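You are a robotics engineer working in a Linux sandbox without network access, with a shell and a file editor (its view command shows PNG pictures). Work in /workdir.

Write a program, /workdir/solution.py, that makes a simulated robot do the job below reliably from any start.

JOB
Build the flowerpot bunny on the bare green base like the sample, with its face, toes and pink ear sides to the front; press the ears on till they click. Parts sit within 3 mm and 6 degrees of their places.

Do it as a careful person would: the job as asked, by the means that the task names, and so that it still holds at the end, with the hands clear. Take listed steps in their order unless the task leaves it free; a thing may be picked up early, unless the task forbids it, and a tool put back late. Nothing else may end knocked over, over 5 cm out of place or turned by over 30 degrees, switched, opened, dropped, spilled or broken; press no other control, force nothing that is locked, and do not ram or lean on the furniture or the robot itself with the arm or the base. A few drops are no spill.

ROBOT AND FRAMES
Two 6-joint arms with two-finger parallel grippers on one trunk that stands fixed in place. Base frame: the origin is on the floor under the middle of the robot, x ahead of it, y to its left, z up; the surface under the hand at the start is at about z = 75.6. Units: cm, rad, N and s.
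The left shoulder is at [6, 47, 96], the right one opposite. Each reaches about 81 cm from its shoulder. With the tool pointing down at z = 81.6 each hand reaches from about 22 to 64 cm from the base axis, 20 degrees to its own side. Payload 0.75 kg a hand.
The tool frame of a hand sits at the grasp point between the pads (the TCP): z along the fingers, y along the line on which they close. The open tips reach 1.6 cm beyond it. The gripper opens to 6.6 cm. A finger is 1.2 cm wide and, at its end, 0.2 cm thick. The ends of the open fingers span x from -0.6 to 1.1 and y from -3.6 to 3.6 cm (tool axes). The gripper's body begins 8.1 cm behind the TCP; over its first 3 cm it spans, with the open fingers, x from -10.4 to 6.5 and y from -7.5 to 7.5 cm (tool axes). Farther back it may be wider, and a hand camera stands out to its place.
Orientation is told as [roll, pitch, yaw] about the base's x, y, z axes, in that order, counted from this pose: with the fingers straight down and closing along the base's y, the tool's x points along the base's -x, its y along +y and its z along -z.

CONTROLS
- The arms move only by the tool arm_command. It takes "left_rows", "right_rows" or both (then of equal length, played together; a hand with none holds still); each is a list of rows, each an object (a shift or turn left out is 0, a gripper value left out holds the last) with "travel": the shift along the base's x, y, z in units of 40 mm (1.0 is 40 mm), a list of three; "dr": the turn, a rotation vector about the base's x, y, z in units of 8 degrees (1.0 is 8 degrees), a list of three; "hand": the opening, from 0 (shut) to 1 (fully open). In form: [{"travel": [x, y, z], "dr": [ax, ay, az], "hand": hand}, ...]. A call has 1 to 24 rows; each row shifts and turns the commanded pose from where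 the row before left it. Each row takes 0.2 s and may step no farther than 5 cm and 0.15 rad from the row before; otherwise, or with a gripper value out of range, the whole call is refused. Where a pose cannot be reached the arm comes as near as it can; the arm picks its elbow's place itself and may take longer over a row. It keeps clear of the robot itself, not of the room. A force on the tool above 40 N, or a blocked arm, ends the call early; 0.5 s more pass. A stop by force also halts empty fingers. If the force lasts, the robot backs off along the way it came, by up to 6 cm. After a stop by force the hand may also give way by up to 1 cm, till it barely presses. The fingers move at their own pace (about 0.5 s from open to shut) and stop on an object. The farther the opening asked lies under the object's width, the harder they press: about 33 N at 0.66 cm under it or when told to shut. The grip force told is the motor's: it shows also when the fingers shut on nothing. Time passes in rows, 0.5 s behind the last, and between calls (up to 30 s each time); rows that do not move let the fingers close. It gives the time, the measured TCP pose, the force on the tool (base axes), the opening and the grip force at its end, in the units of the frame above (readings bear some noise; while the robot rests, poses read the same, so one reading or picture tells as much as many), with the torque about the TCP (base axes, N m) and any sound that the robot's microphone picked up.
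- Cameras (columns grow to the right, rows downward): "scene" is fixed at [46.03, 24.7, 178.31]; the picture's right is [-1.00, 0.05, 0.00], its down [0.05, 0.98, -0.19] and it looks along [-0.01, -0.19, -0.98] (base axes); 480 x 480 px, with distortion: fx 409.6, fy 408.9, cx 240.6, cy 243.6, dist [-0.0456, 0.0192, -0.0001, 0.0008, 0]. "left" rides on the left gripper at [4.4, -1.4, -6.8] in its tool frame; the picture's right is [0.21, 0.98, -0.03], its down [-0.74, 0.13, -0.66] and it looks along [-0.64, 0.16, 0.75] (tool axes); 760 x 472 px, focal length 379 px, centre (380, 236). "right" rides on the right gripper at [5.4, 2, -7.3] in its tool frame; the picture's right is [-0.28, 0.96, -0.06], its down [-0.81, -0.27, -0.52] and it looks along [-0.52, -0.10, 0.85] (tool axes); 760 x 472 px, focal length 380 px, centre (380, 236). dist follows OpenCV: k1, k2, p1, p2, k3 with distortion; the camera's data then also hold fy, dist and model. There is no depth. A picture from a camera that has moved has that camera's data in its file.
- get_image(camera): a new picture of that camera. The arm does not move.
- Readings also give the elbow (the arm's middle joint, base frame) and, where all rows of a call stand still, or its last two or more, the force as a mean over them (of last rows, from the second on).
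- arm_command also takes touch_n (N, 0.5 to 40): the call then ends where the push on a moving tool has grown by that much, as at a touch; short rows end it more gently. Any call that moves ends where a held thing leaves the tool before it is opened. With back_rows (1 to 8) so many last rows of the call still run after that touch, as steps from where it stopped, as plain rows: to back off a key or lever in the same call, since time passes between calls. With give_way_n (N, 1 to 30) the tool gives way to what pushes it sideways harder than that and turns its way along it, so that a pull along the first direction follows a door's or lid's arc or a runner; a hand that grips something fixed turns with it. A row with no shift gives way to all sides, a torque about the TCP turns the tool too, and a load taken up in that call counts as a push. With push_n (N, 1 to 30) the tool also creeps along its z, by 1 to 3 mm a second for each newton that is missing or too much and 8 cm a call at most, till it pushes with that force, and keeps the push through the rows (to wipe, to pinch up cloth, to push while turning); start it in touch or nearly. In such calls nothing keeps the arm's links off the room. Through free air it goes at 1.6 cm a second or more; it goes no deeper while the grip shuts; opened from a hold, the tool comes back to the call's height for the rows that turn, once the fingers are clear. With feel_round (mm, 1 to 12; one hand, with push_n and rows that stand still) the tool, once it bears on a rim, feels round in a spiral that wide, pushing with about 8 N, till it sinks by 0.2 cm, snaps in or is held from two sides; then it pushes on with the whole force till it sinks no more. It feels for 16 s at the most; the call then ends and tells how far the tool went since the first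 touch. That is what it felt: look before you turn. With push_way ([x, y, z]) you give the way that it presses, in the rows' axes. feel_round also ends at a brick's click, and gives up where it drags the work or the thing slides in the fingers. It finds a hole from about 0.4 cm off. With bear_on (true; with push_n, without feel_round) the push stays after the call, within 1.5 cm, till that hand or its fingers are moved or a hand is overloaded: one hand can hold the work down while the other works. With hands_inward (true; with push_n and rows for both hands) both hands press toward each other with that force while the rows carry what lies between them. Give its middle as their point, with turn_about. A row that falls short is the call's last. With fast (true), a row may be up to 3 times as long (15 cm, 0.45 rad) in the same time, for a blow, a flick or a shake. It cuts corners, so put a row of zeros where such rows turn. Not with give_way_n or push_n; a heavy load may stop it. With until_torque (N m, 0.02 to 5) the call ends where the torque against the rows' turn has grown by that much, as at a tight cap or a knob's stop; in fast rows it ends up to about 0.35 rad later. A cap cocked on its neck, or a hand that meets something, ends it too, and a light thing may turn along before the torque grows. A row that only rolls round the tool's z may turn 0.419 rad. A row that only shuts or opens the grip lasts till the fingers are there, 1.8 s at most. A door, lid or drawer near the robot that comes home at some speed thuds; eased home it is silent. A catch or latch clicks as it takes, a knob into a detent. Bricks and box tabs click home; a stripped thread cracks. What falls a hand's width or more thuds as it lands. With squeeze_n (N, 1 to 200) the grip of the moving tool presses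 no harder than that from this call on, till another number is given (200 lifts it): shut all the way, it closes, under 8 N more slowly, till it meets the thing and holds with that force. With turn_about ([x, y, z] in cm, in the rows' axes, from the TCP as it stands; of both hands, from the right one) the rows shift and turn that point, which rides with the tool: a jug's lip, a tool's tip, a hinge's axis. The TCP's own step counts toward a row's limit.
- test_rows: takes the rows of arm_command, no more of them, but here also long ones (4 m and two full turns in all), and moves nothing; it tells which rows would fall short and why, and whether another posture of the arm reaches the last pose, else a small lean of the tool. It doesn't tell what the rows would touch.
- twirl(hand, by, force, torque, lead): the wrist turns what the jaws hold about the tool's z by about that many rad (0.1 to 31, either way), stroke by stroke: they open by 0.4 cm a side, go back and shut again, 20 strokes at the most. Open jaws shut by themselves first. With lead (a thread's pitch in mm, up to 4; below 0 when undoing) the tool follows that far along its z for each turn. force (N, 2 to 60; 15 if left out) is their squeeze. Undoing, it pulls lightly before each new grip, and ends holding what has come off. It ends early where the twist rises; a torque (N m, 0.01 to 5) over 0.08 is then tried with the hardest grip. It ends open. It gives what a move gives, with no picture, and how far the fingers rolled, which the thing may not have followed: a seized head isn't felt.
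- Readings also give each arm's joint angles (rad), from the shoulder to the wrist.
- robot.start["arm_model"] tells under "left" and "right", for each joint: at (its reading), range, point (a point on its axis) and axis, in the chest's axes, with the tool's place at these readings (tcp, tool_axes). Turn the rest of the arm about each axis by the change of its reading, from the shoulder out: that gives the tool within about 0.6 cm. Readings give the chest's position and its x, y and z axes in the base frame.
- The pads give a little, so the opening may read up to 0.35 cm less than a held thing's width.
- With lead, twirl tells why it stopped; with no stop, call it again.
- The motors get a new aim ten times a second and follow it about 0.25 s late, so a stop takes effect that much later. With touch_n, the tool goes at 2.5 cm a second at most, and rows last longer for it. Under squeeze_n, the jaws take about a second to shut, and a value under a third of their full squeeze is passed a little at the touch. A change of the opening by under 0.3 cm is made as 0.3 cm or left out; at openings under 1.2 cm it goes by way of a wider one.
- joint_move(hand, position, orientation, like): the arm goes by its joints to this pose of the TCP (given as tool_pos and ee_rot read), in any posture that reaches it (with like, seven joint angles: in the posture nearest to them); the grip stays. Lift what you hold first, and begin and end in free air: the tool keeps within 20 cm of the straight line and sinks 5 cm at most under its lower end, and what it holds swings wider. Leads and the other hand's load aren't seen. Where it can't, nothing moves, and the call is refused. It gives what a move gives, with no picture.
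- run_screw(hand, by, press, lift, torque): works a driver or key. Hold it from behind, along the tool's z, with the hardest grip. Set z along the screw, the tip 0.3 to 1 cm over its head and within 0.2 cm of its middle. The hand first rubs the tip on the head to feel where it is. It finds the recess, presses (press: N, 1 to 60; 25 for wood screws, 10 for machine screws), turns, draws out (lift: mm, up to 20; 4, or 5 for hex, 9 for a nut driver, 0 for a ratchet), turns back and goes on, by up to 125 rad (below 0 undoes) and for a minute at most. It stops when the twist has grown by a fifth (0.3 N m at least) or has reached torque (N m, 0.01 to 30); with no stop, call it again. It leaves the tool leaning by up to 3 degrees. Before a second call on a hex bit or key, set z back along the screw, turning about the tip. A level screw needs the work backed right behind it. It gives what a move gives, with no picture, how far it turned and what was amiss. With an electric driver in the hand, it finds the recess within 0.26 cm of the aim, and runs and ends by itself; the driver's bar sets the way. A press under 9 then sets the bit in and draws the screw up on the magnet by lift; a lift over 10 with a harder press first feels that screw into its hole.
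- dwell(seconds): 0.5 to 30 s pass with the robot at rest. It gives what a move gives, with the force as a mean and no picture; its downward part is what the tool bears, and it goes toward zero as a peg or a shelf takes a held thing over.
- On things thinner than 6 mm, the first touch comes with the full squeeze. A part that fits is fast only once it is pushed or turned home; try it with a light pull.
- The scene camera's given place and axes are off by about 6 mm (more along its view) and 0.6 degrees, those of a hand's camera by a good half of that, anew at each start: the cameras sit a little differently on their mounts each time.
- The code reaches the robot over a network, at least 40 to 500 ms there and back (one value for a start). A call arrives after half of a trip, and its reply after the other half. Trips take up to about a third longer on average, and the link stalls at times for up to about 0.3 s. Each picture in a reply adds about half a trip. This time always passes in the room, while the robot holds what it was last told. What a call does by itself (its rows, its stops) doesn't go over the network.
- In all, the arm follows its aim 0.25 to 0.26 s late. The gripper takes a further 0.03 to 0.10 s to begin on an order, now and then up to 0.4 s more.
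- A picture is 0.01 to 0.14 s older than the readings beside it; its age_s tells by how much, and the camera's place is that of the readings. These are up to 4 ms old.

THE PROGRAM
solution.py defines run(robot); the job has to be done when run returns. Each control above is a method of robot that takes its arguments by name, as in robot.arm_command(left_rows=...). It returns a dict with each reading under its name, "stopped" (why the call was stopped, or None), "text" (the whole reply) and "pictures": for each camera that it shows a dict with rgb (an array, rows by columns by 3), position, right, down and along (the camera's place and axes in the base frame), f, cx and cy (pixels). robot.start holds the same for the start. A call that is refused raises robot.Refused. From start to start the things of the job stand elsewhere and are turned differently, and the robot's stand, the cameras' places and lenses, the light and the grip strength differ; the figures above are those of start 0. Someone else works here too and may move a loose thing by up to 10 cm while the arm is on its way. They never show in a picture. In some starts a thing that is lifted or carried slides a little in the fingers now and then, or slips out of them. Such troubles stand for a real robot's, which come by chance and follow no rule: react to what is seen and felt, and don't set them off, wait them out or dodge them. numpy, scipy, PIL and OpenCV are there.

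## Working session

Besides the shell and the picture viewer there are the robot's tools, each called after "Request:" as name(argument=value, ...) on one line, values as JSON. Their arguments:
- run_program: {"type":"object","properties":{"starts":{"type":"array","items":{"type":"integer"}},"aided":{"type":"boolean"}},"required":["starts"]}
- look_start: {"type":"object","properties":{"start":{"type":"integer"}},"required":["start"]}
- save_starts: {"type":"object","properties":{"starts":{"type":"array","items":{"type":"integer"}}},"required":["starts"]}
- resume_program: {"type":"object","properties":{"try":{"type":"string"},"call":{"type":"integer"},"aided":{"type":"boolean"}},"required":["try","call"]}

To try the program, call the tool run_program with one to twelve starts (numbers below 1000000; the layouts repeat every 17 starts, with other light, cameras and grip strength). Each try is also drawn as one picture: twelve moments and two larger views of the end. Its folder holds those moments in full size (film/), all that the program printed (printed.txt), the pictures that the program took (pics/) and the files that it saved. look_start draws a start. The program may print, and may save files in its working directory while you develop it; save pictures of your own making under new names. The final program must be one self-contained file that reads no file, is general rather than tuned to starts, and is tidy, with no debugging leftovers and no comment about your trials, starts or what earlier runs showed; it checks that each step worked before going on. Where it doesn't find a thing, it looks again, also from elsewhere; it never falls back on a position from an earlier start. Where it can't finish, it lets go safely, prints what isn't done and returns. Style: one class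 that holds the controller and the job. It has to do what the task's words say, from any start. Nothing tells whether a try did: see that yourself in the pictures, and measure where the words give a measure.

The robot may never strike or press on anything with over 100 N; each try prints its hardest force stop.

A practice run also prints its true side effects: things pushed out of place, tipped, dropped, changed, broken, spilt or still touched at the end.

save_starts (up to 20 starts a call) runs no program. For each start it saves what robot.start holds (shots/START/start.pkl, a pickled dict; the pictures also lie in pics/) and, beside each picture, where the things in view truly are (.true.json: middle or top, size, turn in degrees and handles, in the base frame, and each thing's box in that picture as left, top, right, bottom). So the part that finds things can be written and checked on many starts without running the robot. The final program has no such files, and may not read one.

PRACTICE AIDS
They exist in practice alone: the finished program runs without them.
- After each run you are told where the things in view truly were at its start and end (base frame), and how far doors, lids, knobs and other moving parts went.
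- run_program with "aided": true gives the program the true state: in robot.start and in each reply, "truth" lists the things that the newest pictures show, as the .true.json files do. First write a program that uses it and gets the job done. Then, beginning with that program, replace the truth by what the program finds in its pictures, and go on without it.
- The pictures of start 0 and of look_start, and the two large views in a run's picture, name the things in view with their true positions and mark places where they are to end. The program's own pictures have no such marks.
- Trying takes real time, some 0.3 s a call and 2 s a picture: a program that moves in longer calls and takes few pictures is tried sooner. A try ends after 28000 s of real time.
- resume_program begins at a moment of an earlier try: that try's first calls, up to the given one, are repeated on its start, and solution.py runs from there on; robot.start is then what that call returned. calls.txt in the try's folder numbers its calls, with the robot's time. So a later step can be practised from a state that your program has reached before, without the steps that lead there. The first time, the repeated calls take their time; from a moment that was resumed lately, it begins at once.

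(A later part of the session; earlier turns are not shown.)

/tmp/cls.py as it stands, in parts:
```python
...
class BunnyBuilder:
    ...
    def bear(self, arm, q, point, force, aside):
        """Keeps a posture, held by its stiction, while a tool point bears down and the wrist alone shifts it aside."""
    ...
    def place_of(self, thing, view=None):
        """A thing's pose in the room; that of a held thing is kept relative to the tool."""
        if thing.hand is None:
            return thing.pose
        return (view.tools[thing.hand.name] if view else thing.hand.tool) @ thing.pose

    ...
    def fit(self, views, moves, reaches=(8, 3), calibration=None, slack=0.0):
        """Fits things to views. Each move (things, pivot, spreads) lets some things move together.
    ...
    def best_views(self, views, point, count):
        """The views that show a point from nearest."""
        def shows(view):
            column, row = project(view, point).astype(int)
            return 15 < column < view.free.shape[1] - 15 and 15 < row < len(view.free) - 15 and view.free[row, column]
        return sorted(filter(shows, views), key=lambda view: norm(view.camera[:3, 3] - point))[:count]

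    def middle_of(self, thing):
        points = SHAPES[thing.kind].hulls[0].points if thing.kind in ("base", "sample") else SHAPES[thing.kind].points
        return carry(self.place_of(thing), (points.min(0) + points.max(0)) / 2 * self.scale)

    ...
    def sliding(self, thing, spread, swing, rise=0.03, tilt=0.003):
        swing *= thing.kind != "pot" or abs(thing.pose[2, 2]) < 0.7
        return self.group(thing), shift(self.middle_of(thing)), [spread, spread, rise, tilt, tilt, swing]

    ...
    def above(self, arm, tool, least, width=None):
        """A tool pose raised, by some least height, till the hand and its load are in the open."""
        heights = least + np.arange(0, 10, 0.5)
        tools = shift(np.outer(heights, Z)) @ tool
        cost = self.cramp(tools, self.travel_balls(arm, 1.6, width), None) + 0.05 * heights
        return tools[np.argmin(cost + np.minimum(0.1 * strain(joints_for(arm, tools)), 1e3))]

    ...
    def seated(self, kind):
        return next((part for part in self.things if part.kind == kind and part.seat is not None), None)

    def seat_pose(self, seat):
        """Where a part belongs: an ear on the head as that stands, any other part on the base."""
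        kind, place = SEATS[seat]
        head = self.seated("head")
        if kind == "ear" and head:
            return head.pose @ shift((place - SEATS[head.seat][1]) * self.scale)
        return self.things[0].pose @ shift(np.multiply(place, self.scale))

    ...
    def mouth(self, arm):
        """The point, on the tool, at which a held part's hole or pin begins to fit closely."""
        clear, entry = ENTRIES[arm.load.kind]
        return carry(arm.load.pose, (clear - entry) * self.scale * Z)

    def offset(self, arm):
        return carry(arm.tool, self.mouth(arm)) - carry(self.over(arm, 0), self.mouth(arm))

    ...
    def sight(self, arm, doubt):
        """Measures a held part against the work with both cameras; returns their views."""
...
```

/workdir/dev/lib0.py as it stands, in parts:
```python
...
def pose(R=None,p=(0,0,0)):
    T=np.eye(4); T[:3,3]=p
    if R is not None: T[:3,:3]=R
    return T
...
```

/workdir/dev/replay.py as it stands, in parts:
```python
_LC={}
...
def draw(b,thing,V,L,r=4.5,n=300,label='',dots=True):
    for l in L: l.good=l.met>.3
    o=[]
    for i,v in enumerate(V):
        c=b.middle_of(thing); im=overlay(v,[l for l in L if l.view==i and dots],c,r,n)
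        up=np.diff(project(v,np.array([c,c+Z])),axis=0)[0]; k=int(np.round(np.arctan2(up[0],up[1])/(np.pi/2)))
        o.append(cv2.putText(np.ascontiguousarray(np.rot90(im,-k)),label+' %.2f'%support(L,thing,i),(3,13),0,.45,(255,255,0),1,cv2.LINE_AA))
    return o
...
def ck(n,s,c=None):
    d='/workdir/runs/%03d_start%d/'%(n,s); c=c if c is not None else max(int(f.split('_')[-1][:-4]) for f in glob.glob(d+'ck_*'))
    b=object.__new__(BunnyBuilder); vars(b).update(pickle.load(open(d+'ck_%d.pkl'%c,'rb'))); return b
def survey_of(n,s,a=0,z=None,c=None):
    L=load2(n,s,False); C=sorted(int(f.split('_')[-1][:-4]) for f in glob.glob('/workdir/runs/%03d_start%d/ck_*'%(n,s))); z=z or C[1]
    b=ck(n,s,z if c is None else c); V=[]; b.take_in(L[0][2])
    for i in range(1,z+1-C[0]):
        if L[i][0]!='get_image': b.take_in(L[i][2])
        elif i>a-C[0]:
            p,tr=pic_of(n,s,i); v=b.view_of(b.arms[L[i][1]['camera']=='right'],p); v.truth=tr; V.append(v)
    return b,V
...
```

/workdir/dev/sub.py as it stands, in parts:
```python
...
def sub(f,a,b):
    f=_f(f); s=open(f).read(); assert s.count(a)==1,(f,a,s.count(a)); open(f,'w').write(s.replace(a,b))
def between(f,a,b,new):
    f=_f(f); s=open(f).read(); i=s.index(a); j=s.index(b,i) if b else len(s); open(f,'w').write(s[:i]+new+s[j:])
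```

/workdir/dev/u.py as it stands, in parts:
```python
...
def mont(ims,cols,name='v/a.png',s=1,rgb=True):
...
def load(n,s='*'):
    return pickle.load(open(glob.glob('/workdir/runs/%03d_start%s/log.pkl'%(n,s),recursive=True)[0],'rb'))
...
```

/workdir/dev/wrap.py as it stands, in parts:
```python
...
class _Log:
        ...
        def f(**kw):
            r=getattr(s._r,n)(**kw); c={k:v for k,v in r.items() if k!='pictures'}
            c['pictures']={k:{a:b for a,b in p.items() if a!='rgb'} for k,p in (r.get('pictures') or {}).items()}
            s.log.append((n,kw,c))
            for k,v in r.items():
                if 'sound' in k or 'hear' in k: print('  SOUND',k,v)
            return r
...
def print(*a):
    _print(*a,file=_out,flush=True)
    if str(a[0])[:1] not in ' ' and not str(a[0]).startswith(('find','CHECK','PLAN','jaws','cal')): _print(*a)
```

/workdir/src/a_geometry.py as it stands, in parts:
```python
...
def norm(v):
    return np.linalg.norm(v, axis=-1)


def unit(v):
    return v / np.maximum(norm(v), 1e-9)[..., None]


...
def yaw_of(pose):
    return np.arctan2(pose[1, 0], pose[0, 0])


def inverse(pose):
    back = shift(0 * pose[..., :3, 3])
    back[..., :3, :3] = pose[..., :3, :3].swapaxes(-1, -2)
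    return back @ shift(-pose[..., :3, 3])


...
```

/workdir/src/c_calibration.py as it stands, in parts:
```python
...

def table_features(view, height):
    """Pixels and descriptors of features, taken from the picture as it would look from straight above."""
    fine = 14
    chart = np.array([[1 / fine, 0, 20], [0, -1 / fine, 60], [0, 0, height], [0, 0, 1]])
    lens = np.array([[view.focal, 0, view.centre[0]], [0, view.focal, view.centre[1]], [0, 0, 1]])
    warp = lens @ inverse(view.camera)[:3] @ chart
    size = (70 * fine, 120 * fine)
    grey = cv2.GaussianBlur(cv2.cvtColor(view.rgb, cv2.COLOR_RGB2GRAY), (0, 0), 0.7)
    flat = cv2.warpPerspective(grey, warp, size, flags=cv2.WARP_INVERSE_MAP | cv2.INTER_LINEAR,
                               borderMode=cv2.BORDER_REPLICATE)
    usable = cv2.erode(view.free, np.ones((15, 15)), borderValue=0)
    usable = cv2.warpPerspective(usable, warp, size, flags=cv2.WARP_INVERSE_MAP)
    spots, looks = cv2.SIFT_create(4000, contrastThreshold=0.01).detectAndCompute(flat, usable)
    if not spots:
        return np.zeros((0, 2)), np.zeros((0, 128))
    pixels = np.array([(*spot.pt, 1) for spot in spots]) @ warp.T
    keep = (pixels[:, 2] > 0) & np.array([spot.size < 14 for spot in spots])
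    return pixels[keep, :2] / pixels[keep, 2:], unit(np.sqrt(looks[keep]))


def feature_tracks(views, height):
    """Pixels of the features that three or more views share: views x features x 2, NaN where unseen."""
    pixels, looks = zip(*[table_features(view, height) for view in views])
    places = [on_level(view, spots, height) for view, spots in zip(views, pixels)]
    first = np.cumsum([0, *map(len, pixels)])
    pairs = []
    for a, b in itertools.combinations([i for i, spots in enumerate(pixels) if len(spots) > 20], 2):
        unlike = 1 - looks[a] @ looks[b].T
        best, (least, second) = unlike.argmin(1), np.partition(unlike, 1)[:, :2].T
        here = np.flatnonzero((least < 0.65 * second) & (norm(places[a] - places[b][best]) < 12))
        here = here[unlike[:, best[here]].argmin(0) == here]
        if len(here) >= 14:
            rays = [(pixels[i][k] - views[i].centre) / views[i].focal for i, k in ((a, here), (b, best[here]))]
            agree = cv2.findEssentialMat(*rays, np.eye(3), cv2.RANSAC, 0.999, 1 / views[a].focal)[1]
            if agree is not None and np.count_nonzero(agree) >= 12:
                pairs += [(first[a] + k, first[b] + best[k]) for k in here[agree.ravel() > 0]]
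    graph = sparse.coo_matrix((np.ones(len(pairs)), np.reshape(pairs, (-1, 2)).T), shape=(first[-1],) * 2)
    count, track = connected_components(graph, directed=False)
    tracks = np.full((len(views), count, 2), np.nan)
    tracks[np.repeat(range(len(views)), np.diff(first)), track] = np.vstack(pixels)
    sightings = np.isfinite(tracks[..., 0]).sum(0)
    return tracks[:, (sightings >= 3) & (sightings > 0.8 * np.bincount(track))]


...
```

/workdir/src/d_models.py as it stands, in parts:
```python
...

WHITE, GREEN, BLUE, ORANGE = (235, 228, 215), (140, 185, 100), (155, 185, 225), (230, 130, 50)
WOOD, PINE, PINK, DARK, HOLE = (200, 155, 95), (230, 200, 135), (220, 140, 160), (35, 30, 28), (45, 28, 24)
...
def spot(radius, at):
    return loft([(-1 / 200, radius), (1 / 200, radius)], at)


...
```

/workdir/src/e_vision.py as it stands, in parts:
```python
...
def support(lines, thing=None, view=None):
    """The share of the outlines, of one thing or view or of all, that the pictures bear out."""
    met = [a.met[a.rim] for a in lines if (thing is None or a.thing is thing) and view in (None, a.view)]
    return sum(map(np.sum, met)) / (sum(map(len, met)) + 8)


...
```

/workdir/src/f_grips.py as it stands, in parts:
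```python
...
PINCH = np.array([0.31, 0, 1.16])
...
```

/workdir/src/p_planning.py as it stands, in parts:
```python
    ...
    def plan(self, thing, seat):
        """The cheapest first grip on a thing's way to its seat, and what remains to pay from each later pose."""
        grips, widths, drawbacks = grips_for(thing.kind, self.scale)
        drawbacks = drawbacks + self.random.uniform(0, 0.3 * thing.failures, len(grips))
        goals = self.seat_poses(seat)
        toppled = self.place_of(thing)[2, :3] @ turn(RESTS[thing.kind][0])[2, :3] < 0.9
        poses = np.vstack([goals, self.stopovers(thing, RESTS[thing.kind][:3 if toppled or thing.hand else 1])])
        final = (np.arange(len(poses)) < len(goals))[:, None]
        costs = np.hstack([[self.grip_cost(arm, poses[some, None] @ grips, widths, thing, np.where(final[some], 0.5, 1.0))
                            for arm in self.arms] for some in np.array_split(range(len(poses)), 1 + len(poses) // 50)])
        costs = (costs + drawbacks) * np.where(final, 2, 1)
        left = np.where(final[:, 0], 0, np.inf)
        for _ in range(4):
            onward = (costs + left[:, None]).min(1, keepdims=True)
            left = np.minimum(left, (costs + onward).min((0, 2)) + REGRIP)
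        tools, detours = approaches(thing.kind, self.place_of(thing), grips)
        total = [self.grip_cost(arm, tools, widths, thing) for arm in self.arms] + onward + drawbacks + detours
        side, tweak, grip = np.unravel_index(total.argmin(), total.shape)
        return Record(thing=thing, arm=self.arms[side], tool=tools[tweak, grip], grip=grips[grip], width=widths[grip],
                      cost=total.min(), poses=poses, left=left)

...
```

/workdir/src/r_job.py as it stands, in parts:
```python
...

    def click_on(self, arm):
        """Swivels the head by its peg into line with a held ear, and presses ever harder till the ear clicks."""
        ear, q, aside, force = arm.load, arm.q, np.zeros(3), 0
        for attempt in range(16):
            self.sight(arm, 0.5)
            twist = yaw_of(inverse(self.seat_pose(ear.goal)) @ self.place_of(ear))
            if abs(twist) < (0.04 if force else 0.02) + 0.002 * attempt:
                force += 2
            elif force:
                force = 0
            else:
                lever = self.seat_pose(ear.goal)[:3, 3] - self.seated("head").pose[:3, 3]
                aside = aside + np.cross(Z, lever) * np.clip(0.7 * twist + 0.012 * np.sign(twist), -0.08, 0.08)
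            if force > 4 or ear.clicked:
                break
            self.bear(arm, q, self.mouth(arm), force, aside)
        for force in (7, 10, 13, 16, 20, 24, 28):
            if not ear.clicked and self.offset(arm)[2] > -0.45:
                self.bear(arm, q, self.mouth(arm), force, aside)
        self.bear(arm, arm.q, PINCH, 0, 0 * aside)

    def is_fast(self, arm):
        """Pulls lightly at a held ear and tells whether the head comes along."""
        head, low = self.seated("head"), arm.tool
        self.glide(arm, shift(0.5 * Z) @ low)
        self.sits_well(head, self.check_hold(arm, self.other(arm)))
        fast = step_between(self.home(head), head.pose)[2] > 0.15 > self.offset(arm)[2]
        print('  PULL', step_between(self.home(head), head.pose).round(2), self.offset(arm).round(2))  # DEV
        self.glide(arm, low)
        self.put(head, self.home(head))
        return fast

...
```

```bash
cd /workdir && cat dev/bench.py dev/replay.py dev/sub.py dev/wrap.py dev/mk.py dev/env.py
```

```text
# python3 dev/bench.py kind : true against best false merit in the first surveys
exec(open('/workdir/dev/env.py').read()); exec(open('/workdir/dev/replay.py').read())
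import io,contextlib
from multiprocessing import Pool
ALL=[(26,s) for s in (130,133,135,137,139,140,141,142,144,151)]+[(25,s) for s in (128,129,131,134,136,143)]+[(22,s) for s in (119,122,125,126,127)]
if os.environ.get('PATCH'): exec(os.environ['PATCH'])
def one(c):
    n,s=c; kind=sys.argv[1]
    C=sorted(int(f.split('_')[-1][:-4]) for f in glob.glob('/workdir/runs/%03d_start%d/ck_*'%(n,s)))
    b,V=survey_of(n,s,0,56,C[1]); _LC.clear()
    true=[t for t in (ck(26,141,421) if s==141 and kind=='carrot' else b).things if t.kind==kind]
    b.things=[t for t in b.things if t.kind!=kind]
    with contextlib.redirect_stdout(io.StringIO()):
        f=b.find(kind,V,b.lying(kind,b.table)[0],AREA,len(true)); ok=[min(norm(b.middle_of(x)-b.middle_of(t)) for t in true)<.5 for x in f]
        g=[];  trials=[]
        for t in itertools.islice(b.likely_poses(kind,V,b.lying(kind,b.table)[0],*AREA),25):
            near=b.best_views(V,b.middle_of(t),8)
            if len(near)>1: trials.append((support(b.fit(near,[b.sliding(t,.3,.2,.1,.003)],(8,4))),t.score))
    return s,[(x.merit,x.score) for x in f],ok,np.max(trials,0)
with Pool(2,maxtasksperchild=1) as P:
    R=P.map(one,ALL,1)
print(' '.join('%d:%s%s|%.2f/%.2f'%(s,','.join('%.2f/%.2f'%x for x in f),'' if all(ok) and ok else '!!',*t) for s,f,ok,t in R))
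A=np.array([[*np.min(f,0),*t] for s,f,ok,t in R if f]); print('mean',A.mean(0),'min',A.min(0),'max',A.max(0))
_LC={}
def fits(n,s): return pickle.load(open(glob.glob('/workdir/runs/%03d_start%d/fits.pkl'%(n,s))[0],'rb'))
def pic_of(n,s,call):
    if (n,s) not in _LC:
        d=glob.glob('/workdir/runs/%03d_start%s'%(n,s))[0]; L=load2(n,s,False)
        fs=sorted([f for f in glob.glob(d+'/pics/*.png') if not os.path.basename(f).startswith('000_')],key=lambda f:int(os.path.basename(f).split('_')[0]))
        I=[i for i,x in enumerate(L) if i and x[2]['pictures']]; _LC[n,s]=L,dict(zip(I[::-1],fs[::-1]))
    L,F=_LC[n,s]; p=dict(list(L[call][2]['pictures'].values())[0]); p['rgb']=cv2.imread(F[call])[...,::-1]; return p,L[call][2].get('truth')
def restore(n,s,entry,before=True):
    st,thing,vs,moves,a,bef=pickle.loads(entry[2]); b=object.__new__(BunnyBuilder); vars(b).update(st); V=[]
    for w in vs:
        p,tr=pic_of(n,s,w.call); v=b.view_of(w.arm,p); v.stances=w.stances; v.truth=tr; V.append(b.register(v))
    if before:
        for t,p in bef: t.pose=p
    return b,thing,V,moves,a
def draw(b,thing,V,L,r=4.5,n=300,label='',dots=True):
    for l in L: l.good=l.met>.3
    o=[]
    for i,v in enumerate(V):
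        c=b.middle_of(thing); im=overlay(v,[l for l in L if l.view==i and dots],c,r,n)
        up=np.diff(project(v,np.array([c,c+Z])),axis=0)[0]; k=int(np.round(np.arctan2(up[0],up[1])/(np.pi/2)))
        o.append(cv2.putText(np.ascontiguousarray(np.rot90(im,-k)),label+' %.2f'%support(L,thing,i),(3,13),0,.45,(255,255,0),1,cv2.LINE_AA))
    return o
if __name__=='__main__' and sys.argv[0].endswith('see.py'):
    ims=[]
    for n,s,calls in eval(sys.argv[1]):
        for e in fits(n,s):
            if e[0] in calls:
                b,t,V,moves,a=restore(n,s,e); L=b.fit(V,moves,*a,slack=.12*(len(V)==2)); ims+=draw(b,t,V,L,float(os.environ.get('R',4.5)),int(os.environ.get('N',300)),'%d:%d'%(s,e[0]),not os.environ.get('RAW'))
    mont(ims,int(os.environ.get('C',4)))

def ck(n,s,c=None):
    d='/workdir/runs/%03d_start%d/'%(n,s); c=c if c is not None else max(int(f.split('_')[-1][:-4]) for f in glob.glob(d+'ck_*'))
    b=object.__new__(BunnyBuilder); vars(b).update(pickle.load(open(d+'ck_%d.pkl'%c,'rb'))); return b
def survey_of(n,s,a=0,z=None,c=None):
    L=load2(n,s,False); C=sorted(int(f.split('_')[-1][:-4]) for f in glob.glob('/workdir/runs/%03d_start%d/ck_*'%(n,s))); z=z or C[1]
    b=ck(n,s,z if c is None else c); V=[]; b.take_in(L[0][2])
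    for i in range(1,z+1-C[0]):
        if L[i][0]!='get_image': b.take_in(L[i][2])
        elif i>a-C[0]:
            p,tr=pic_of(n,s,i); v=b.view_of(b.arms[L[i][1]['camera']=='right'],p); v.truth=tr; V.append(v)
    return b,V
def looks(b,V,p,L=(),r=5,n=250,k=6):
    return [overlay(v,[l for l in L if l.view==i],p,r,n) for i,v in enumerate(b.best_views(V,np.array(p),k))]
import glob as _g
def _f(f): return f if '/' in f else _g.glob('/workdir/src/'+f+'*')[0]
def sub(f,a,b):
    f=_f(f); s=open(f).read(); assert s.count(a)==1,(f,a,s.count(a)); open(f,'w').write(s.replace(a,b))
def between(f,a,b,new):
    f=_f(f); s=open(f).read(); i=s.index(a); j=s.index(b,i) if b else len(s); open(f,'w').write(s[:i]+new+s[j:])


# ---- dev wrapper
import pickle as _pk, time as _tm, traceback as _tb
np.set_printoptions(suppress=True, linewidth=200, legacy='1.25')
class _Log:
    def __init__(s,r): s._r=r; s.start=r.start; s.Refused=r.Refused; s.log=[('start',{},r.start)]; s.base=0
    def __getattr__(s,n):
        def f(**kw):
            r=getattr(s._r,n)(**kw); c={k:v for k,v in r.items() if k!='pictures'}
            c['pictures']={k:{a:b for a,b in p.items() if a!='rgb'} for k,p in (r.get('pictures') or {}).items()}
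            s.log.append((n,kw,c))
            for k,v in r.items():
                if 'sound' in k or 'hear' in k: print('  SOUND',k,v)
            return r
        return f
_fits=[]
def _n(b): return b.robot.base+len(b.robot.log)-1
def _state(b): return _pk.dumps({k:v for k,v in vars(b).items() if k not in('robot','chart','reply','views','total')})
_fit=BunnyBuilder.fit; _snap=BunnyBuilder.snap
def _snap2(b,arm):
    v=_snap(b,arm); v.call=len(b.robot.log)-1; return v
def _fit2(b,views,moves,*a,**k):
    b._before={id(t):t.pose for g,_,_ in moves for t in g}; _fit2.last=(views,moves,a); return _fit(b,views,moves,*a,**k)
def _show(b,tag,lines,thing):
    views,moves,a=_fit2.last; d=step_between(b._before[id(thing)],thing.pose)
    print(' ',_n(b),tag,thing.kind,'support',[round(support(lines,thing,i),2) for i in range(len(views))],'all %.2f'%support(lines),'moved',d[:3].round(2),np.degrees(d[3:]).round(1))
    st={k:v for k,v in vars(b).items() if k not in('robot','chart','reply','views','total','bare')}
    _fits.append((_n(b),tag,_pk.dumps((st,thing,[Record(call=v.call,arm=v.arm,stances=v.stances) for v in views],moves,a,[(t,b._before[id(t)]) for g,_,_ in moves for t in g]))))
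def _checkpoint(b):
    print('CHECKPOINT',_n(b),'t',b.reply.get('time')); open('ck_%d.pkl'%_n(b),'wb').write(_state(b))
BunnyBuilder.fit=_fit2; BunnyBuilder.show=_show; BunnyBuilder.checkpoint=_checkpoint; BunnyBuilder.snap=_snap2
def run(robot):
    r=_Log(robot); t=_tm.time()
    try:
        if r.start['time']>0:
            import base64,zlib
            R=min(_RESUME,key=lambda e:abs(e[2]-r.start['time']))
            b=object.__new__(BunnyBuilder); vars(b).update(_pk.loads(zlib.decompress(base64.b64decode(R[1])))); b.robot=r; r.base=R[0]
            for x in b.things: x.goal=getattr(x,'goal',x.seat)
            b.take_in(r.start)
        else: b=BunnyBuilder(r)
        b.work()
    except (Exception,SystemExit): print(_tb.format_exc()[-700:])
    finally: _pk.dump(r.log,open('log.pkl','wb')); _pk.dump(_fits,open('fits.pkl','wb')); print('wall %.0f cpu %.0f'%(_tm.time()-t,_tm.process_time()))
_out=open('out.txt','w'); _print=print
def print(*a):
    _print(*a,file=_out,flush=True)
    if str(a[0])[:1] not in ' ' and not str(a[0]).startswith(('find','CHECK','PLAN','jaws','cal')): _print(*a)
# python3 dev/mk.py [run start call]... : builds the logging version into solution.py
import sys,glob,base64,zlib,os,re
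s=''.join(open(f).read() for f in sorted(glob.glob('/workdir/src/*.py')))+open('/workdir/dev/wrap.py').read()
r=[]; A=list(map(int,sys.argv[1:]))
for n,st,c in zip(A[::3],A[1::3],A[2::3]):
    d='/workdir/runs/%03d_start%d/'%(n,st); t=None
    import pickle
    L=pickle.load(open(d+'log.pkl','rb')); c0=min(int(f.split('_')[-1][:-4]) for f in glob.glob(d+'ck_*'))
    t=[x[2]['time'] for x in L[:c-c0+1] if 'time' in x[2]][-1]
    r.append((c,base64.b64encode(zlib.compress(open(d+'ck_%d.pkl'%c,'rb').read())).decode(),t))
s+='_RESUME=%r\n'%(r,)
if os.environ.get('EXTRA'): s+=open(os.environ['EXTRA']).read()
compile(s,'s','exec'); open('/workdir/solution.py','w').write(s)
import sys,time; sys.path.insert(0,'/workdir/dev')
from u import *
for f in sorted(glob.glob('/workdir/src/[a-l]*.py')): exec(compile(open(f).read(),f,'exec'))
open('/tmp/cls.py','w').write(''.join(open(f).read() for f in sorted(glob.glob('/workdir/src/[m-z]*.py'))))
exec(compile(open('/tmp/cls.py').read(),'/tmp/cls.py','exec'))
np.set_printoptions(precision=3,suppress=True,linewidth=250)
RUNS=[(14,4),(14,13)]+[(15,s) for s in (102,103,104,105,107,108,109,110,111,112,113,114)]
def overlay(v,lines,centre,r,n=300,label=''):
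    u=project(v,np.array(centre)[None])[0]; s=n/2/(r*v.focal/max(1,carry(inverse(v.camera),np.array(centre))[2]))
    im=cv2.warpAffine(v.rgb,np.array([[-s,0,n/2+s*u[0]],[0,-s,n/2+s*u[1]]]),(n,n),flags=cv2.INTER_CUBIC)
    for l in lines:
        for k,p in enumerate(l.pixels):
            g=getattr(l,'good',None)
            cv2.circle(im,tuple(np.round((n/2-s*(p-u))*8).astype(int).tolist()),8,(0,255,255) if g is None or g[k] else (255,0,255),-1,cv2.LINE_AA,3)
    return cv2.putText(im,label,(3,13),0,.45,(255,255,0),1,cv2.LINE_AA)
```

```bash
cd /workdir && cat > /tmp/e1.py <<'EOF'
exec(open('/workdir/dev/sub.py').read())
between('c_','def table_features','def feature_tracks','''def table_features(view, height):
    """Pixels and descriptors of features, taken strip by strip from the picture as it would look from above."""
    fine, strip = 14, 30
    size = (70 * fine, strip * fine)
    lens = np.array([[view.focal, 0, view.centre[0]], [0, view.focal, view.centre[1]], [0, 0, 1]])
    grey = cv2.GaussianBlur(cv2.cvtColor(view.rgb, cv2.COLOR_RGB2GRAY), (0, 0), 0.7)
    usable = cv2.erode(view.free, np.ones((15, 15)), borderValue=0)
    pixels, looks = [np.zeros((0, 2))], [np.zeros((0, 128), np.float32)]
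    for left in range(60, -60, -strip):
        warp = lens @ inverse(view.camera)[:3] @ [[1 / fine, 0, 20], [0, -1 / fine, left], [0, 0, height], [0, 0, 1]]
        flat = cv2.warpPerspective(grey, warp, size, flags=cv2.WARP_INVERSE_MAP | cv2.INTER_LINEAR,
                                   borderMode=cv2.BORDER_REPLICATE)
        mask = cv2.warpPerspective(usable, warp, size, flags=cv2.WARP_INVERSE_MAP)
        spots, descriptors = cv2.SIFT_create(1500, contrastThreshold=0.01).detectAndCompute(flat, mask)
        if spots:
            rays = np.array([(*spot.pt, 1) for spot in spots]) @ warp.T
            keep = (rays[:, 2] > 0) & np.array([spot.size < 14 for spot in spots])
            pixels.append(rays[keep, :2] / rays[keep, 2:])
            looks.append(unit(np.sqrt(descriptors[keep])))
    return np.vstack(pixels), np.vstack(looks)


''')
sub('p_','np.array_split(range(len(poses)), 1 + len(poses) // 50)','np.array_split(range(len(poses)), batches)')
sub('p_','''        costs = np.hstack([[self''','''        batches = 1 + len(poses) * len(grips) // 6000
        costs = np.hstack([[self''')
between('r_','    def click_on','    def is_fast','''    def line_up(self, arm, q):
        """Swivels the head by its peg into line with a held ear; returns the side shift that keeps it so under a push."""
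        aside, force = np.zeros(3), 0
        for attempt in range(40):
            self.sight(arm, 0.5)
            seat = self.seat_pose(arm.load.goal)
            twist = yaw_of(inverse(seat) @ self.place_of(arm.load))
            if abs(twist) < min(0.025 + 0.002 * attempt, 0.055) + 0.015 * (force > 0):
                force += 2
            elif force:
                force = 0
            else:
                lever = seat[:3, 3] - self.seated("head").pose[:3, 3]
                aside = aside + np.cross(Z, lever) * np.clip(0.7 * twist + 0.012 * np.sign(twist), -0.08, 0.08)
            if force > 4 or arm.load.clicked:
                return aside
            if norm(aside) > 0.65:
                break
            self.bear(arm, q, self.mouth(arm), force, aside)
        return None

    def click_on(self, arm):
        """Presses a held ear ever harder till it clicks, provided that the head can be lined up with it."""
        q = arm.q
        aside = self.line_up(arm, q)
        for force in (7, 10, 13, 16, 20, 24, 28):
            if aside is not None and not arm.load.clicked and self.offset(arm)[2] > -0.45:
                self.bear(arm, q, self.mouth(arm), force, aside)
        self.bear(arm, arm.q, PINCH, 0, np.zeros(3))

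''')
EOF
python3 /tmp/e1.py; grep -n "BEAR\|offset\|SOUND" runs/026_start141/out.txt | tail -75 | cut -c1-130
```

```text
65:  offset [ 0.04 -0.04  2.15] [-0.    0.03  2.19] [-0.1  1.1 -1. ]
70:  offset [ 0.11 -0.04  1.06] [ 0.14 -0.03  1.05] [ 0.6 -0.4  0.9]
117:  offset [0.14 0.19 2.45] [0.09 0.13 2.38] [-0.1  0.2  1.6]
122:  offset [ 0.07 -0.18  1.17] [ 0.09 -0.19  1.17] [-0.1  0.  -0.2]
127:  offset [0.04 0.09 0.57] [-0.04 -0.    0.58] [0.3 0.  0.6]
131:  offset [ 0.06 -0.01  1.25] [ 0.07 -0.02  1.23] [-0.  -0.5  0.1]
136:  offset [0.27 0.2  0.64] [0.15 0.06 0.65] [ 0.6 -0.6  0.5]
140:  offset [0.11 0.01 1.23] [0.12 0.02 1.22] [-0.1  0.3  0.2]
340:  offset [ 0.07 -0.04  2.52] [0.03 0.02 2.53] [0.3 0.4 0.1]
345:  offset [ 0.07 -0.07  1.62] [ 0.08 -0.06  1.66] [-0.1 -0.2  0.1]
431:  offset [0.08 0.04 9.07] [0.08 0.06 9.1 ] [-0.1  0.2  0.4]
436:  offset [ 0.02 -0.06  3.55] [ 0.03 -0.05  3.52] [ 0.   0.1 -0.6]
465:  offset [ 0.06 -0.05  4.34] [0.06 0.04 4.45] [-0.1 -0.  -0.2]
470:  offset [-0.06  0.13  3.28] [-0.08  0.12  3.23] [-0.2  0.4 -0. ]
498:  offset [ 0.01 -0.12  3.62] [ 0.01 -0.23  3.72] [-0.1 -0.1 -0.5]
503:  offset [ 0.01 -0.04  2.49] [-0.05 -0.07  2.5 ] [-0.3  0.1 -0.1]
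557:  offset [ 0.03 -0.13  2.55] [ 0.21 -0.11  2.56] [-0.4 -0.3  0.7]
562:  offset [ 0.1  -0.02  1.63] [ 0.07 -0.02  1.62] [0.1 0.5 0.2]
590:  offset [ 0.01 -0.07  3.47] [-0.04 -0.14  3.61] [-0.1 -0.5  0.1]
595:  offset [-0.06  0.15  2.3 ] [-0.04  0.15  2.28] [ 0.  -0.1 -0.1]
623:  offset [ 0.15 -0.    2.33] [0.17 0.14 2.45] [ 1.3 -0.5  0.1]
628:  offset [-0.11 -0.05  1.27] [-0.06 -0.03  1.26] [0.2 0.  0.1]
633:  offset [0.04 0.01 0.14] [0.06 0.01 0.15] [ 0.1 -0.   4. ]
634:  BEAR 0 [ 0.057 -0.015  0.   ] [0.044 0.029 0.018] [4.3, 3.4, 0.2]
637:  offset [0.1  0.03 0.17] [0.07 0.   0.17] [ 0.2 -0.4  3.4]
638:  BEAR 0 [ 0.107 -0.027  0.   ] [0.055 0.03  0.018] [1.3, 0.8, -0.5]
641:  offset [0.08 0.   0.17] [ 0.07 -0.    0.17] [ 0.1 -0.3  2.6]
642:  BEAR 0 [ 0.149 -0.037  0.   ] [0.055 0.03  0.018] [2.0, 1.4, -0.6]
645:  offset [ 0.07 -0.    0.17] [ 0.08 -0.01  0.17] [ 0.  -0.3  2.5]
646:  BEAR 0 [ 0.188 -0.047  0.   ] [0.056 0.03  0.018] [2.7, 1.1, 0.2]
649:  offset [ 0.08 -0.01  0.17] [ 0.07 -0.    0.17] [ 0.2 -0.4  2.2]
650:  BEAR 0 [ 0.225 -0.055  0.   ] [0.056 0.03  0.028] [1.8, 0.8, -0.4]
653:  offset [ 0.07 -0.    0.18] [ 0.07 -0.    0.17] [ 0.2 -0.3  2.2]
654:  BEAR 0 [ 0.261 -0.063  0.   ] [0.055 0.031 0.027] [-2.2, -2.0, -0.7]
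657:  offset [0.06 0.   0.17] [0.06 0.   0.18] [ 0.2 -0.2  2. ]
658:  BEAR 0 [ 0.295 -0.071  0.   ] [0.229 0.042 0.049] [1.4, 1.2, 0.2]
661:  offset [0.24 0.01 0.2 ] [0.06 0.01 0.16] [ 1.1 -0.9 -4.5]
662:  BEAR 0 [ 0.232 -0.064  0.   ] [0.24  0.033 0.049] [2.8, -0.1, 1.7]
665:  offset [0.07 0.   0.16] [0.05 0.02 0.17] [ 1.  -1.  -5.8]
666:  BEAR 0 [ 0.156 -0.058  0.   ] [0.275 0.034 0.058] [5.2, 2.7, 0.6]
669:  offset [0.08 0.02 0.18] [0.07 0.01 0.17] [ 1.1 -1.2 -6.4]
670:  BEAR 0 [ 0.081 -0.053  0.   ] [0.238 0.011 0.039] [0.7, -0.2, 1.7]
673:  offset [ 0.03 -0.01  0.15] [0.04 0.01 0.16] [ 0.3 -0.7 -6.5]
674:  BEAR 0 [ 0.003 -0.046  0.   ] [0.092 0.    0.012] [-1.1, -0.8, -1.1]
677:  offset [-0.1  -0.    0.13] [0.01 0.01 0.15] [ 0.3  0.2 -5.8]
678:  BEAR 0 [-0.076 -0.036  0.   ] [ 0.068 -0.011  0.013] [-0.3, -0.5, 0.4]
681:  offset [-0.01 -0.    0.15] [-0.    0.01  0.16] [ 0.6  0.1 -5.2]
682:  BEAR 0 [-0.149 -0.027  0.   ] [ 0.065 -0.011  0.013] [3.1, 2.0, -0.3]
685:  offset [-0.    0.01  0.16] [-0.01  0.01  0.16] [ 0.7 -0.  -5.1]
686:  BEAR 0 [-0.221 -0.018  0.   ] [-0.054 -0.036  0.086] [-2.4, -1.2, -0.4]
689:  offset [-0.12 -0.01  0.24] [-0.07  0.05  0.21] [ 1.4 -0.7  3.3]
690:  BEAR 0 [-0.174 -0.028  0.   ] [-0.026  0.091  0.174] [5.5, 2.6, 0.6]
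693:  offset [-0.04  0.18  0.29] [ 0.06 -0.    0.24] [ 0.9 -0.  11.2]
694:  BEAR 0 [-0.107 -0.057  0.   ] [-0.071  0.079  0.164] [-4.5, -1.3, 0.4]
695:  BEAR 7 [-0.107 -0.057  0.   ] [ 0.016  0.085 -0.037] [-9.7, -7.6, 13.3]
696:  SOUND heard snap
697:  BEAR 10 [-0.107 -0.057  0.   ] [ 0.029  0.085 -0.118] [-1.4, -1.9, 16.0]
698:  BEAR 0 [-0. -0.  0.] [-0.029  0.02   0.052] [-7.7, -3.7, 1.1]
743:  offset [-0.11  0.15  2.19] [-0.08  0.25  2.25] [ 0.5 -0.1  0.3]
748:  offset [-0.1   0.07  1.2 ] [-0.09  0.08  1.18] [0.6 0.  0.1]
753:  offset [0.1  0.03 0.15] [0.01 0.01 0.16] [ 0.1 -1.8  1.4]
754:  BEAR 0 [-0.026  0.014  0.   ] [-0.065 -0.031 -0.008] [-6.9, -3.8, -1.1]
757:  offset [-0.06 -0.02  0.15] [-0.02 -0.01  0.16] [-0.6 -0.9  0.6]
758:  BEAR 2 [-0.026  0.014  0.   ] [-0.042  0.003 -0.05 ] [-8.7, -5.9, 3.9]
761:  offset [0.01 0.03 0.12] [-0.    0.    0.12] [ 0.1 -1.1  0.5]
762:  BEAR 4 [-0.026  0.014  0.   ] [-0.067 -0.008 -0.03 ] [-6.4, -3.9, 6.4]
765:  offset [-0.03 -0.01  0.14] [0.01 0.03 0.12] [ 0.2 -1.1  0.5]
766:  BEAR 7 [-0.026  0.014  0.   ] [-0.045  0.003 -0.041] [-4.6, -2.3, 9.5]
767:  BEAR 10 [-0.026  0.014  0.   ] [-0.071  0.046 -0.066] [-6.3, -5.9, 15.0]
768:  BEAR 13 [-0.026  0.014  0.   ] [-0.061  0.066 -0.105] [-0.6, -0.7, 17.7]
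769:  SOUND heard snap
770:  BEAR 16 [-0.026  0.014  0.   ] [-0.023  0.034 -0.216] [-1.6, -1.2, 19.9]
771:  BEAR 0 [-0.  0.  0.] [0.012 0.011 0.081] [-4.5, -2.2, 0.0]
```

```bash
cd /workdir && sed -i 's/min(0.025 + 0.002 \* attempt, 0.055)/min(0.028 + 0.003 * attempt, 0.055)/' src/r_job.py && cat > /tmp/c1.py <<'EOF'
exec(open('/workdir/dev/env.py').read()); exec(open('/workdir/dev/replay.py').read())
ims=[]
for n,s in ((26,141),(26,130),(26,140)):
    C=sorted(int(f.split('_')[-1][:-4]) for f in glob.glob('/workdir/runs/%03d_start%d/ck_*'%(n,s)))
    b,V=survey_of(n,s,0,56,C[1]); _LC.clear()
    t=[t for t in (ck(26,141,421) if s==141 else b).things if t.kind=='carrot'][0]
    b.things=[x for x in b.things if x.kind!='carrot']
    near=b.best_views(V,b.middle_of(t),6)
    L=b.fit(near,[b.sliding(t,.3,.2,.1,.003)],(8,4))
    print(s,support(L)); ims+=draw(b,t,near,L,4.5,230,str(s))
mont(ims,6)
EOF
OMP_NUM_THREADS=1 python3 /tmp/c1.py
```

```text
141 0.4002235601652618
130 0.8115171171804939
140 0.7264544152584548
```

View /workdir/v/a.png

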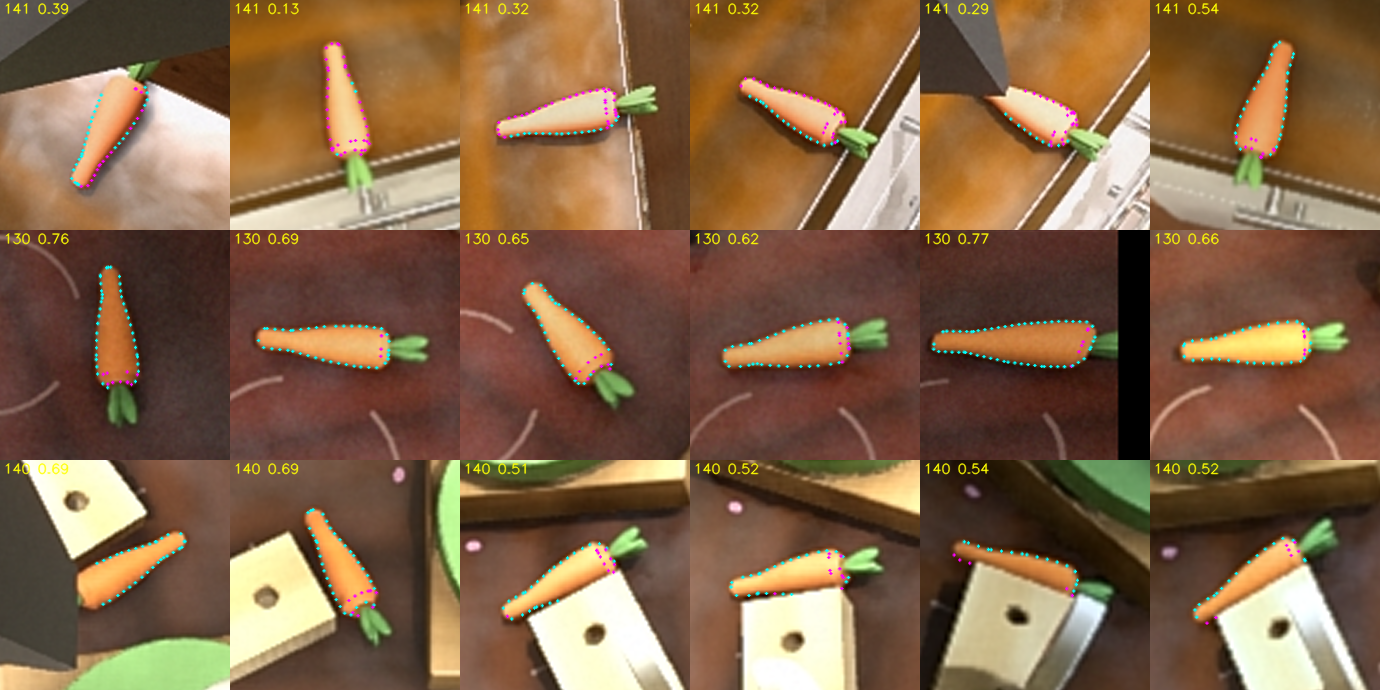

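```bash
cd /workdir && export OMP_NUM_THREADS=1 && cp src/d_models.py /tmp/d_keep.py && sed -i 's/(230, 130, 50)/(235, 150, 80)/' src/d_models.py && time python3 dev/bench.py carrot; cp /tmp/d_keep.py src/d_models.py; sed -i 's/(230, 130, 50)/(235, 160, 100)/' src/d_models.py && python3 dev/bench.py carrot; cp /tmp/d_keep.py src/d_models.py
```

```text
130:0.82/0.57|0.30/0.29 133:0.79/0.62|0.30/0.38 135:0.86/0.45|0.31/0.35 137:0.76/0.46|0.33/0.30 139:0.81/0.36|0.32/0.32 140:0.73/0.43|0.35/0.36 141:0.34/0.28!!|0.33/0.34 142:0.81/0.41|0.30/0.31 144:0.64/0.36|0.30/0.30 151:0.61/0.52|0.30/0.33 128:0.68/0.44|0.30/0.39 129:0.80/0.48|0.34/0.31 131:0.73/0.41|0.32/0.35 134:0.70/0.57|0.31/0.33 136:0.70/0.56|0.32/0.34 143:0.69/0.51|0.35/0.34 119:0.71/0.55|0.30/0.34 122:0.81/0.40|0.29/0.35 125:0.79/0.44|0.33/0.30 126:0.69/0.52|0.30/0.29 127:0.79/0.42|0.28/0.34
mean [0.727 0.464 0.312 0.331] min [0.336 0.279 0.284 0.289] max [0.856 0.618 0.347 0.391]
130:0.81/0.56|0.30/0.29 133:0.78/0.62|0.33/0.31 135:0.79/0.45|0.32/0.33 137:0.76/0.47|0.32/0.30 139:0.80/0.35|0.32/0.32 140:0.69/0.41|0.37/0.38 141:0.52/0.30|0.33/0.33 142:0.77/0.39|0.30/0.30 144:0.65/0.37|0.28/0.30 151:0.69/0.53|0.29/0.31 128:0.68/0.44|0.29/0.34 129:0.74/0.45|0.32/0.31 131:0.71/0.41|0.35/0.39 134:0.68/0.56|0.30/0.33 136:0.70/0.55|0.33/0.32 143:0.71/0.52|0.39/0.38 119:0.63/0.50|0.30/0.34 122:0.80/0.39|0.31/0.33 125:0.80/0.43|0.33/0.32 126:0.73/0.54|0.30/0.32 127:0.80/0.42|0.29/0.35
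mean [0.726 0.46  0.318 0.329] min [0.515 0.305 0.275 0.29 ] max [0.811 0.624 0.39  0.388]
real	2m11.824s
user	4m9.483s
sys	0m1.288s
```

```bash
cd /workdir && export OMP_NUM_THREADS=1 && sed -i 's/(230, 130, 50)/(235, 155, 90)/' src/d_models.py && PATCH='
_rm=rim_match
_S=shape_of(PIECES["carrot"][:2]+[(GREEN,loft([(4.63,.24),(5.75,.55),(6.05,.45)],section=circle(8)))])
def rim_match(view,shape,pose,offsets): return _rm(view,_S if shape is SHAPES["carrot"] else shape,pose,offsets)
' python3 dev/bench.py carrot;  PATCH='
SHAPES["carrot"]=shape_of(PIECES["carrot"][:2]+[(GREEN,loft([(4.63,.24),(5.75,.55),(6.05,.45)],section=circle(8)))])
' python3 dev/bench.py carrot
```

```text
130:0.82/0.55|0.30/0.24 133:0.79/0.59|0.29/0.29 135:0.83/0.32|0.31/0.27 137:0.76/0.45|0.32/0.26 139:0.81/0.29|0.32/0.27 140:0.72/0.40|0.36/0.30 141:0.47/0.27|0.33/0.30 142:0.79/0.37|0.29/0.27 144:0.65/0.27|0.28/0.26 151:0.65/0.48|0.30/0.29 128:0.68/0.34|0.28/0.29 129:0.78/0.45|0.29/0.25 131:0.73/0.42|0.33/0.30 134:0.70/0.53|0.31/0.29 136:0.70/0.51|0.32/0.26 143:0.70/0.46|0.38/0.32 119:0.68/0.49|0.31/0.28 122:0.81/0.33|0.28/0.26 125:0.80/0.40|0.33/0.27 126:0.71/0.48|0.29/0.26 127:0.80/0.39|0.27/0.31
mean [0.733 0.418 0.31  0.279] min [0.472 0.268 0.272 0.242] max [0.834 0.585 0.376 0.319]
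130:0.74/0.54|0.23/0.24 133:0.68/0.57|0.23/0.29 135:0.74/0.33|0.24/0.27 137:0.70/0.46|0.26/0.26 139:0.70/0.40|0.25/0.28 140:0.64/0.39|0.30/0.30 141:0.47/0.28|0.26/0.29 142:0.73/0.36|0.23/0.27 144:0.61/0.40|0.24/0.27 151:0.59/0.48|0.24/0.29 128:0.63/0.54|0.22/0.28 129:0.72/0.45|0.24/0.25 131:0.67/0.42|0.24/0.30 134:0.64/0.53|0.24/0.30 136:0.66/0.51|0.24/0.27 143:0.63/0.38|0.31/0.32 119:0.64/0.48|0.22/0.28 122:0.70/0.33|0.24/0.27 125:0.73/0.40|0.25/0.27 126:0.62/0.48|0.25/0.26 127:0.73/0.38|0.27/0.31
mean [0.666 0.434 0.247 0.28 ] min [0.467 0.281 0.219 0.241] max [0.744 0.573 0.307 0.318]
```

```bash
cd /workdir && sed -i 's/SIFT_create(1500/SIFT_create(1200/' src/c_calibration.py && for s in 140 141; do echo == $s; grep -n -B9 -A1 "hand's way" runs/026_start$s/out.txt | cut -c1-150; done; echo == 135; grep -n -B8 -A3 "no free way" runs/026_start135/out.txt | cut -c1-150; echo == 137; grep -n -B6 -A0 "not where" runs/026_start137/out.txt | cut -c1-150
python3 - <<'EOF'
import pickle
L=pickle.load(open('/workdir/runs/026_start142/log.pkl','rb'))
for i,(n,kw,r) in enumerate(L):
    if r.get('stopped'):
        for j in range(i-3,i+2):
            n,kw,r=L[j]; print(j,n,{k:(len(v),v[0] if 'hand' in v[0] else '') if isinstance(v,list) else v for k,v in kw.items()},r.get('stopped'),[r.get(a+b) for a in ('left_','right_') for b in ('contact_force','tool_pos','grip_width')])
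EOF
```

```text
== 140
299-CHECKPOINT 352 t 634.6
300-PLAN 5 head right 0.86
301-  travel left cost 1.4 2 [ 0.2 -0.1  1.6  0.   1.3  0. ]
302-  travel right cost 0.7 4 [ 0.95  0.93  0.96 -0.45  0.65  0.71]
303-  355 confirm head support [0.73] all 0.73 moved [ 0.03 -0.    0.02] [0.  0.2 0.2]
304-  front 0.0 0.0
305-  creep 2 0.13
306-  359 confirm head support [0.71] all 0.71 moved [ 0.   -0.    0.02] [-0.  -0.   0.1]
307-  front 0.0 0.0
308:Setback: something is in the right hand's way
309-CHECKPOINT 361 t 654.3
== 141
495-  creep 1 0.15
496-  596 held head support [0.44, 0.75] all 0.49 moved [ 0.  0. -0.] [-0.  0. -0.]
497-  596 sight head support [0.44, 0.69] all 0.49 moved [-0.01 -0.   -0.  ] [-0.  0. -0.]
498-  offset [ 0.01 -0.12  3.62] [ 0.01 -0.23  3.72] [-0.1 -0.1 -0.5]
499-  front 2.0 -1.8
500-  creep 1 0.05
501-  599 held head support [0.43, 0.72] all 0.50 moved [ 0.01 -0.   -0.  ] [ 0.   0.1 -0. ]
502-  599 sight head support [0.44, 0.72] all 0.52 moved [ 0. -0. -0.] [ 0.  0. -0.]
503-  offset [ 0.01 -0.04  2.49] [-0.05 -0.07  2.5 ] [-0.3  0.1 -0.1]
504:Setback: something is in the left hand's way
505-CHECKPOINT 601 t 1140.8
== 135
443-  sits carrot 0.64 [-0.02  0.02 -0.02 -0.   -0.01] twist 165.7
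444-  sits pot 0.43 [ 0.06 -0.06  0.04 -0.01 -0.07] twist -133.9
445-  sits ruff 0.36 [-0.04  0.08 -0.   -0.   -0.01] twist 106.5
446-  sits head 0.50 [-0.01  0.03 -0.02 -0.   -0.01] twist 0.7
447-  sits ear 0.47 [ 0.08 -0.01  0.02 -0.   -0.  ] twist 2.4
448-  sits ear 0.44 [ 0.07 -0.01  0.02 -0.    0.01] twist -0.3
449-  released paw 6.59
450-  travel left cost 211.5 5 [ 0.2 -0.1  1.6  0.   1.3  0. ]
451:Setback: the left arm has no free way
452-  released ruff 6.59
453-  travel left cost 220.2 4 [ 0.2 -0.1  1.6  0.   1.3  0. ]
454:Setback: the left arm has no free way
455-  released ear 6.59
456-  travel left cost 4.3 4 [ 0.2 -0.1  1.6  0.   1.3  0. ]
457-  travel right cost 1.2 2 [ 0.2 -0.1  1.6  0.   1.3  0. ]
== 137
26-  travel right cost 1.0 2 [ 0.2 -0.1  1.6  0.   1.3  0. ]
27-find ear ['0.57/0.31', '0.59/0.33'] others ['0.10/0.15', '0.11/0.15']
28-CHECKPOINT 72 t 130.6
29-PLAN 0 paw left 0.61
30-  travel left cost 1.2 2 [ 0.88  0.62  1.56 -0.65  0.78  1.47]
31-  74 confirm paw support [0.02] all 0.02 moved [0.   0.01 0.01] [-0.  -0.1 -0.3]
32:Setback: the paw is not where it was
--
93-find paw ['0.75/0.50'] others ['0.06/0.09', '0.07/0.09', '0.06/0.09', '0.07/0.09']
94-FOUND paw 0.61 [46.3  2.2 76. ] [-0. -0.  1.]
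95-CHECKPOINT 149 t 298.5
96-PLAN 0 paw left 0.87
97-  travel left cost 1.0 2 [ 0.35  0.95  0.91  0.44  1.58 -2.21]
98-  151 confirm paw support [0.28] all 0.28 moved [-0.03  0.03 -0.08] [ 0.3 -0.4  0.3]
99:Setback: the paw is not where it was
149 arm_command {'right_rows': (1, '')} None [[-1.6, 4.0, 1.9], [35.09, 1.63, 91.82], 6.6, [-4.3, -5.9, 1.8], [43.98, -15.26, 79.83], 2.32]
150 arm_command {'right_rows': (21, '')} None [[-2.2, 3.0, 1.3], [35.09, 1.63, 91.82], 6.6, [5.3, 6.0, -2.2], [43.89, -15.22, 78.92], 2.32]
151 arm_command {'right_rows': (21, '')} None [[-2.9, 3.3, 1.2], [35.09, 1.63, 91.82], 6.6, [-9.3, -7.5, 7.4], [43.95, -15.25, 78.77], 2.36]
152 arm_command {'right_rows': (2, {'hand': 0.43333333333333335})} stopped in row 1 (right hand): the force on the tool passed its limit at 40 N (the readings are from after the stop); the commanded pose is now the measured one [[-1.3, 0.8, 0.8], [35.04, 1.62, 91.82], 6.6, [4.4, 3.3, -2.2], [43.92, -15.15, 78.51], 2.84]
153 arm_command {'right_rows': (2, {'hand': 0.43333333333333335})} None [[-1.5, 1.1, -0.5], [35.04, 1.62, 91.82], 6.6, [-0.6, 0.0, -1.5], [43.76, -15.27, 78.53], 2.84]
```

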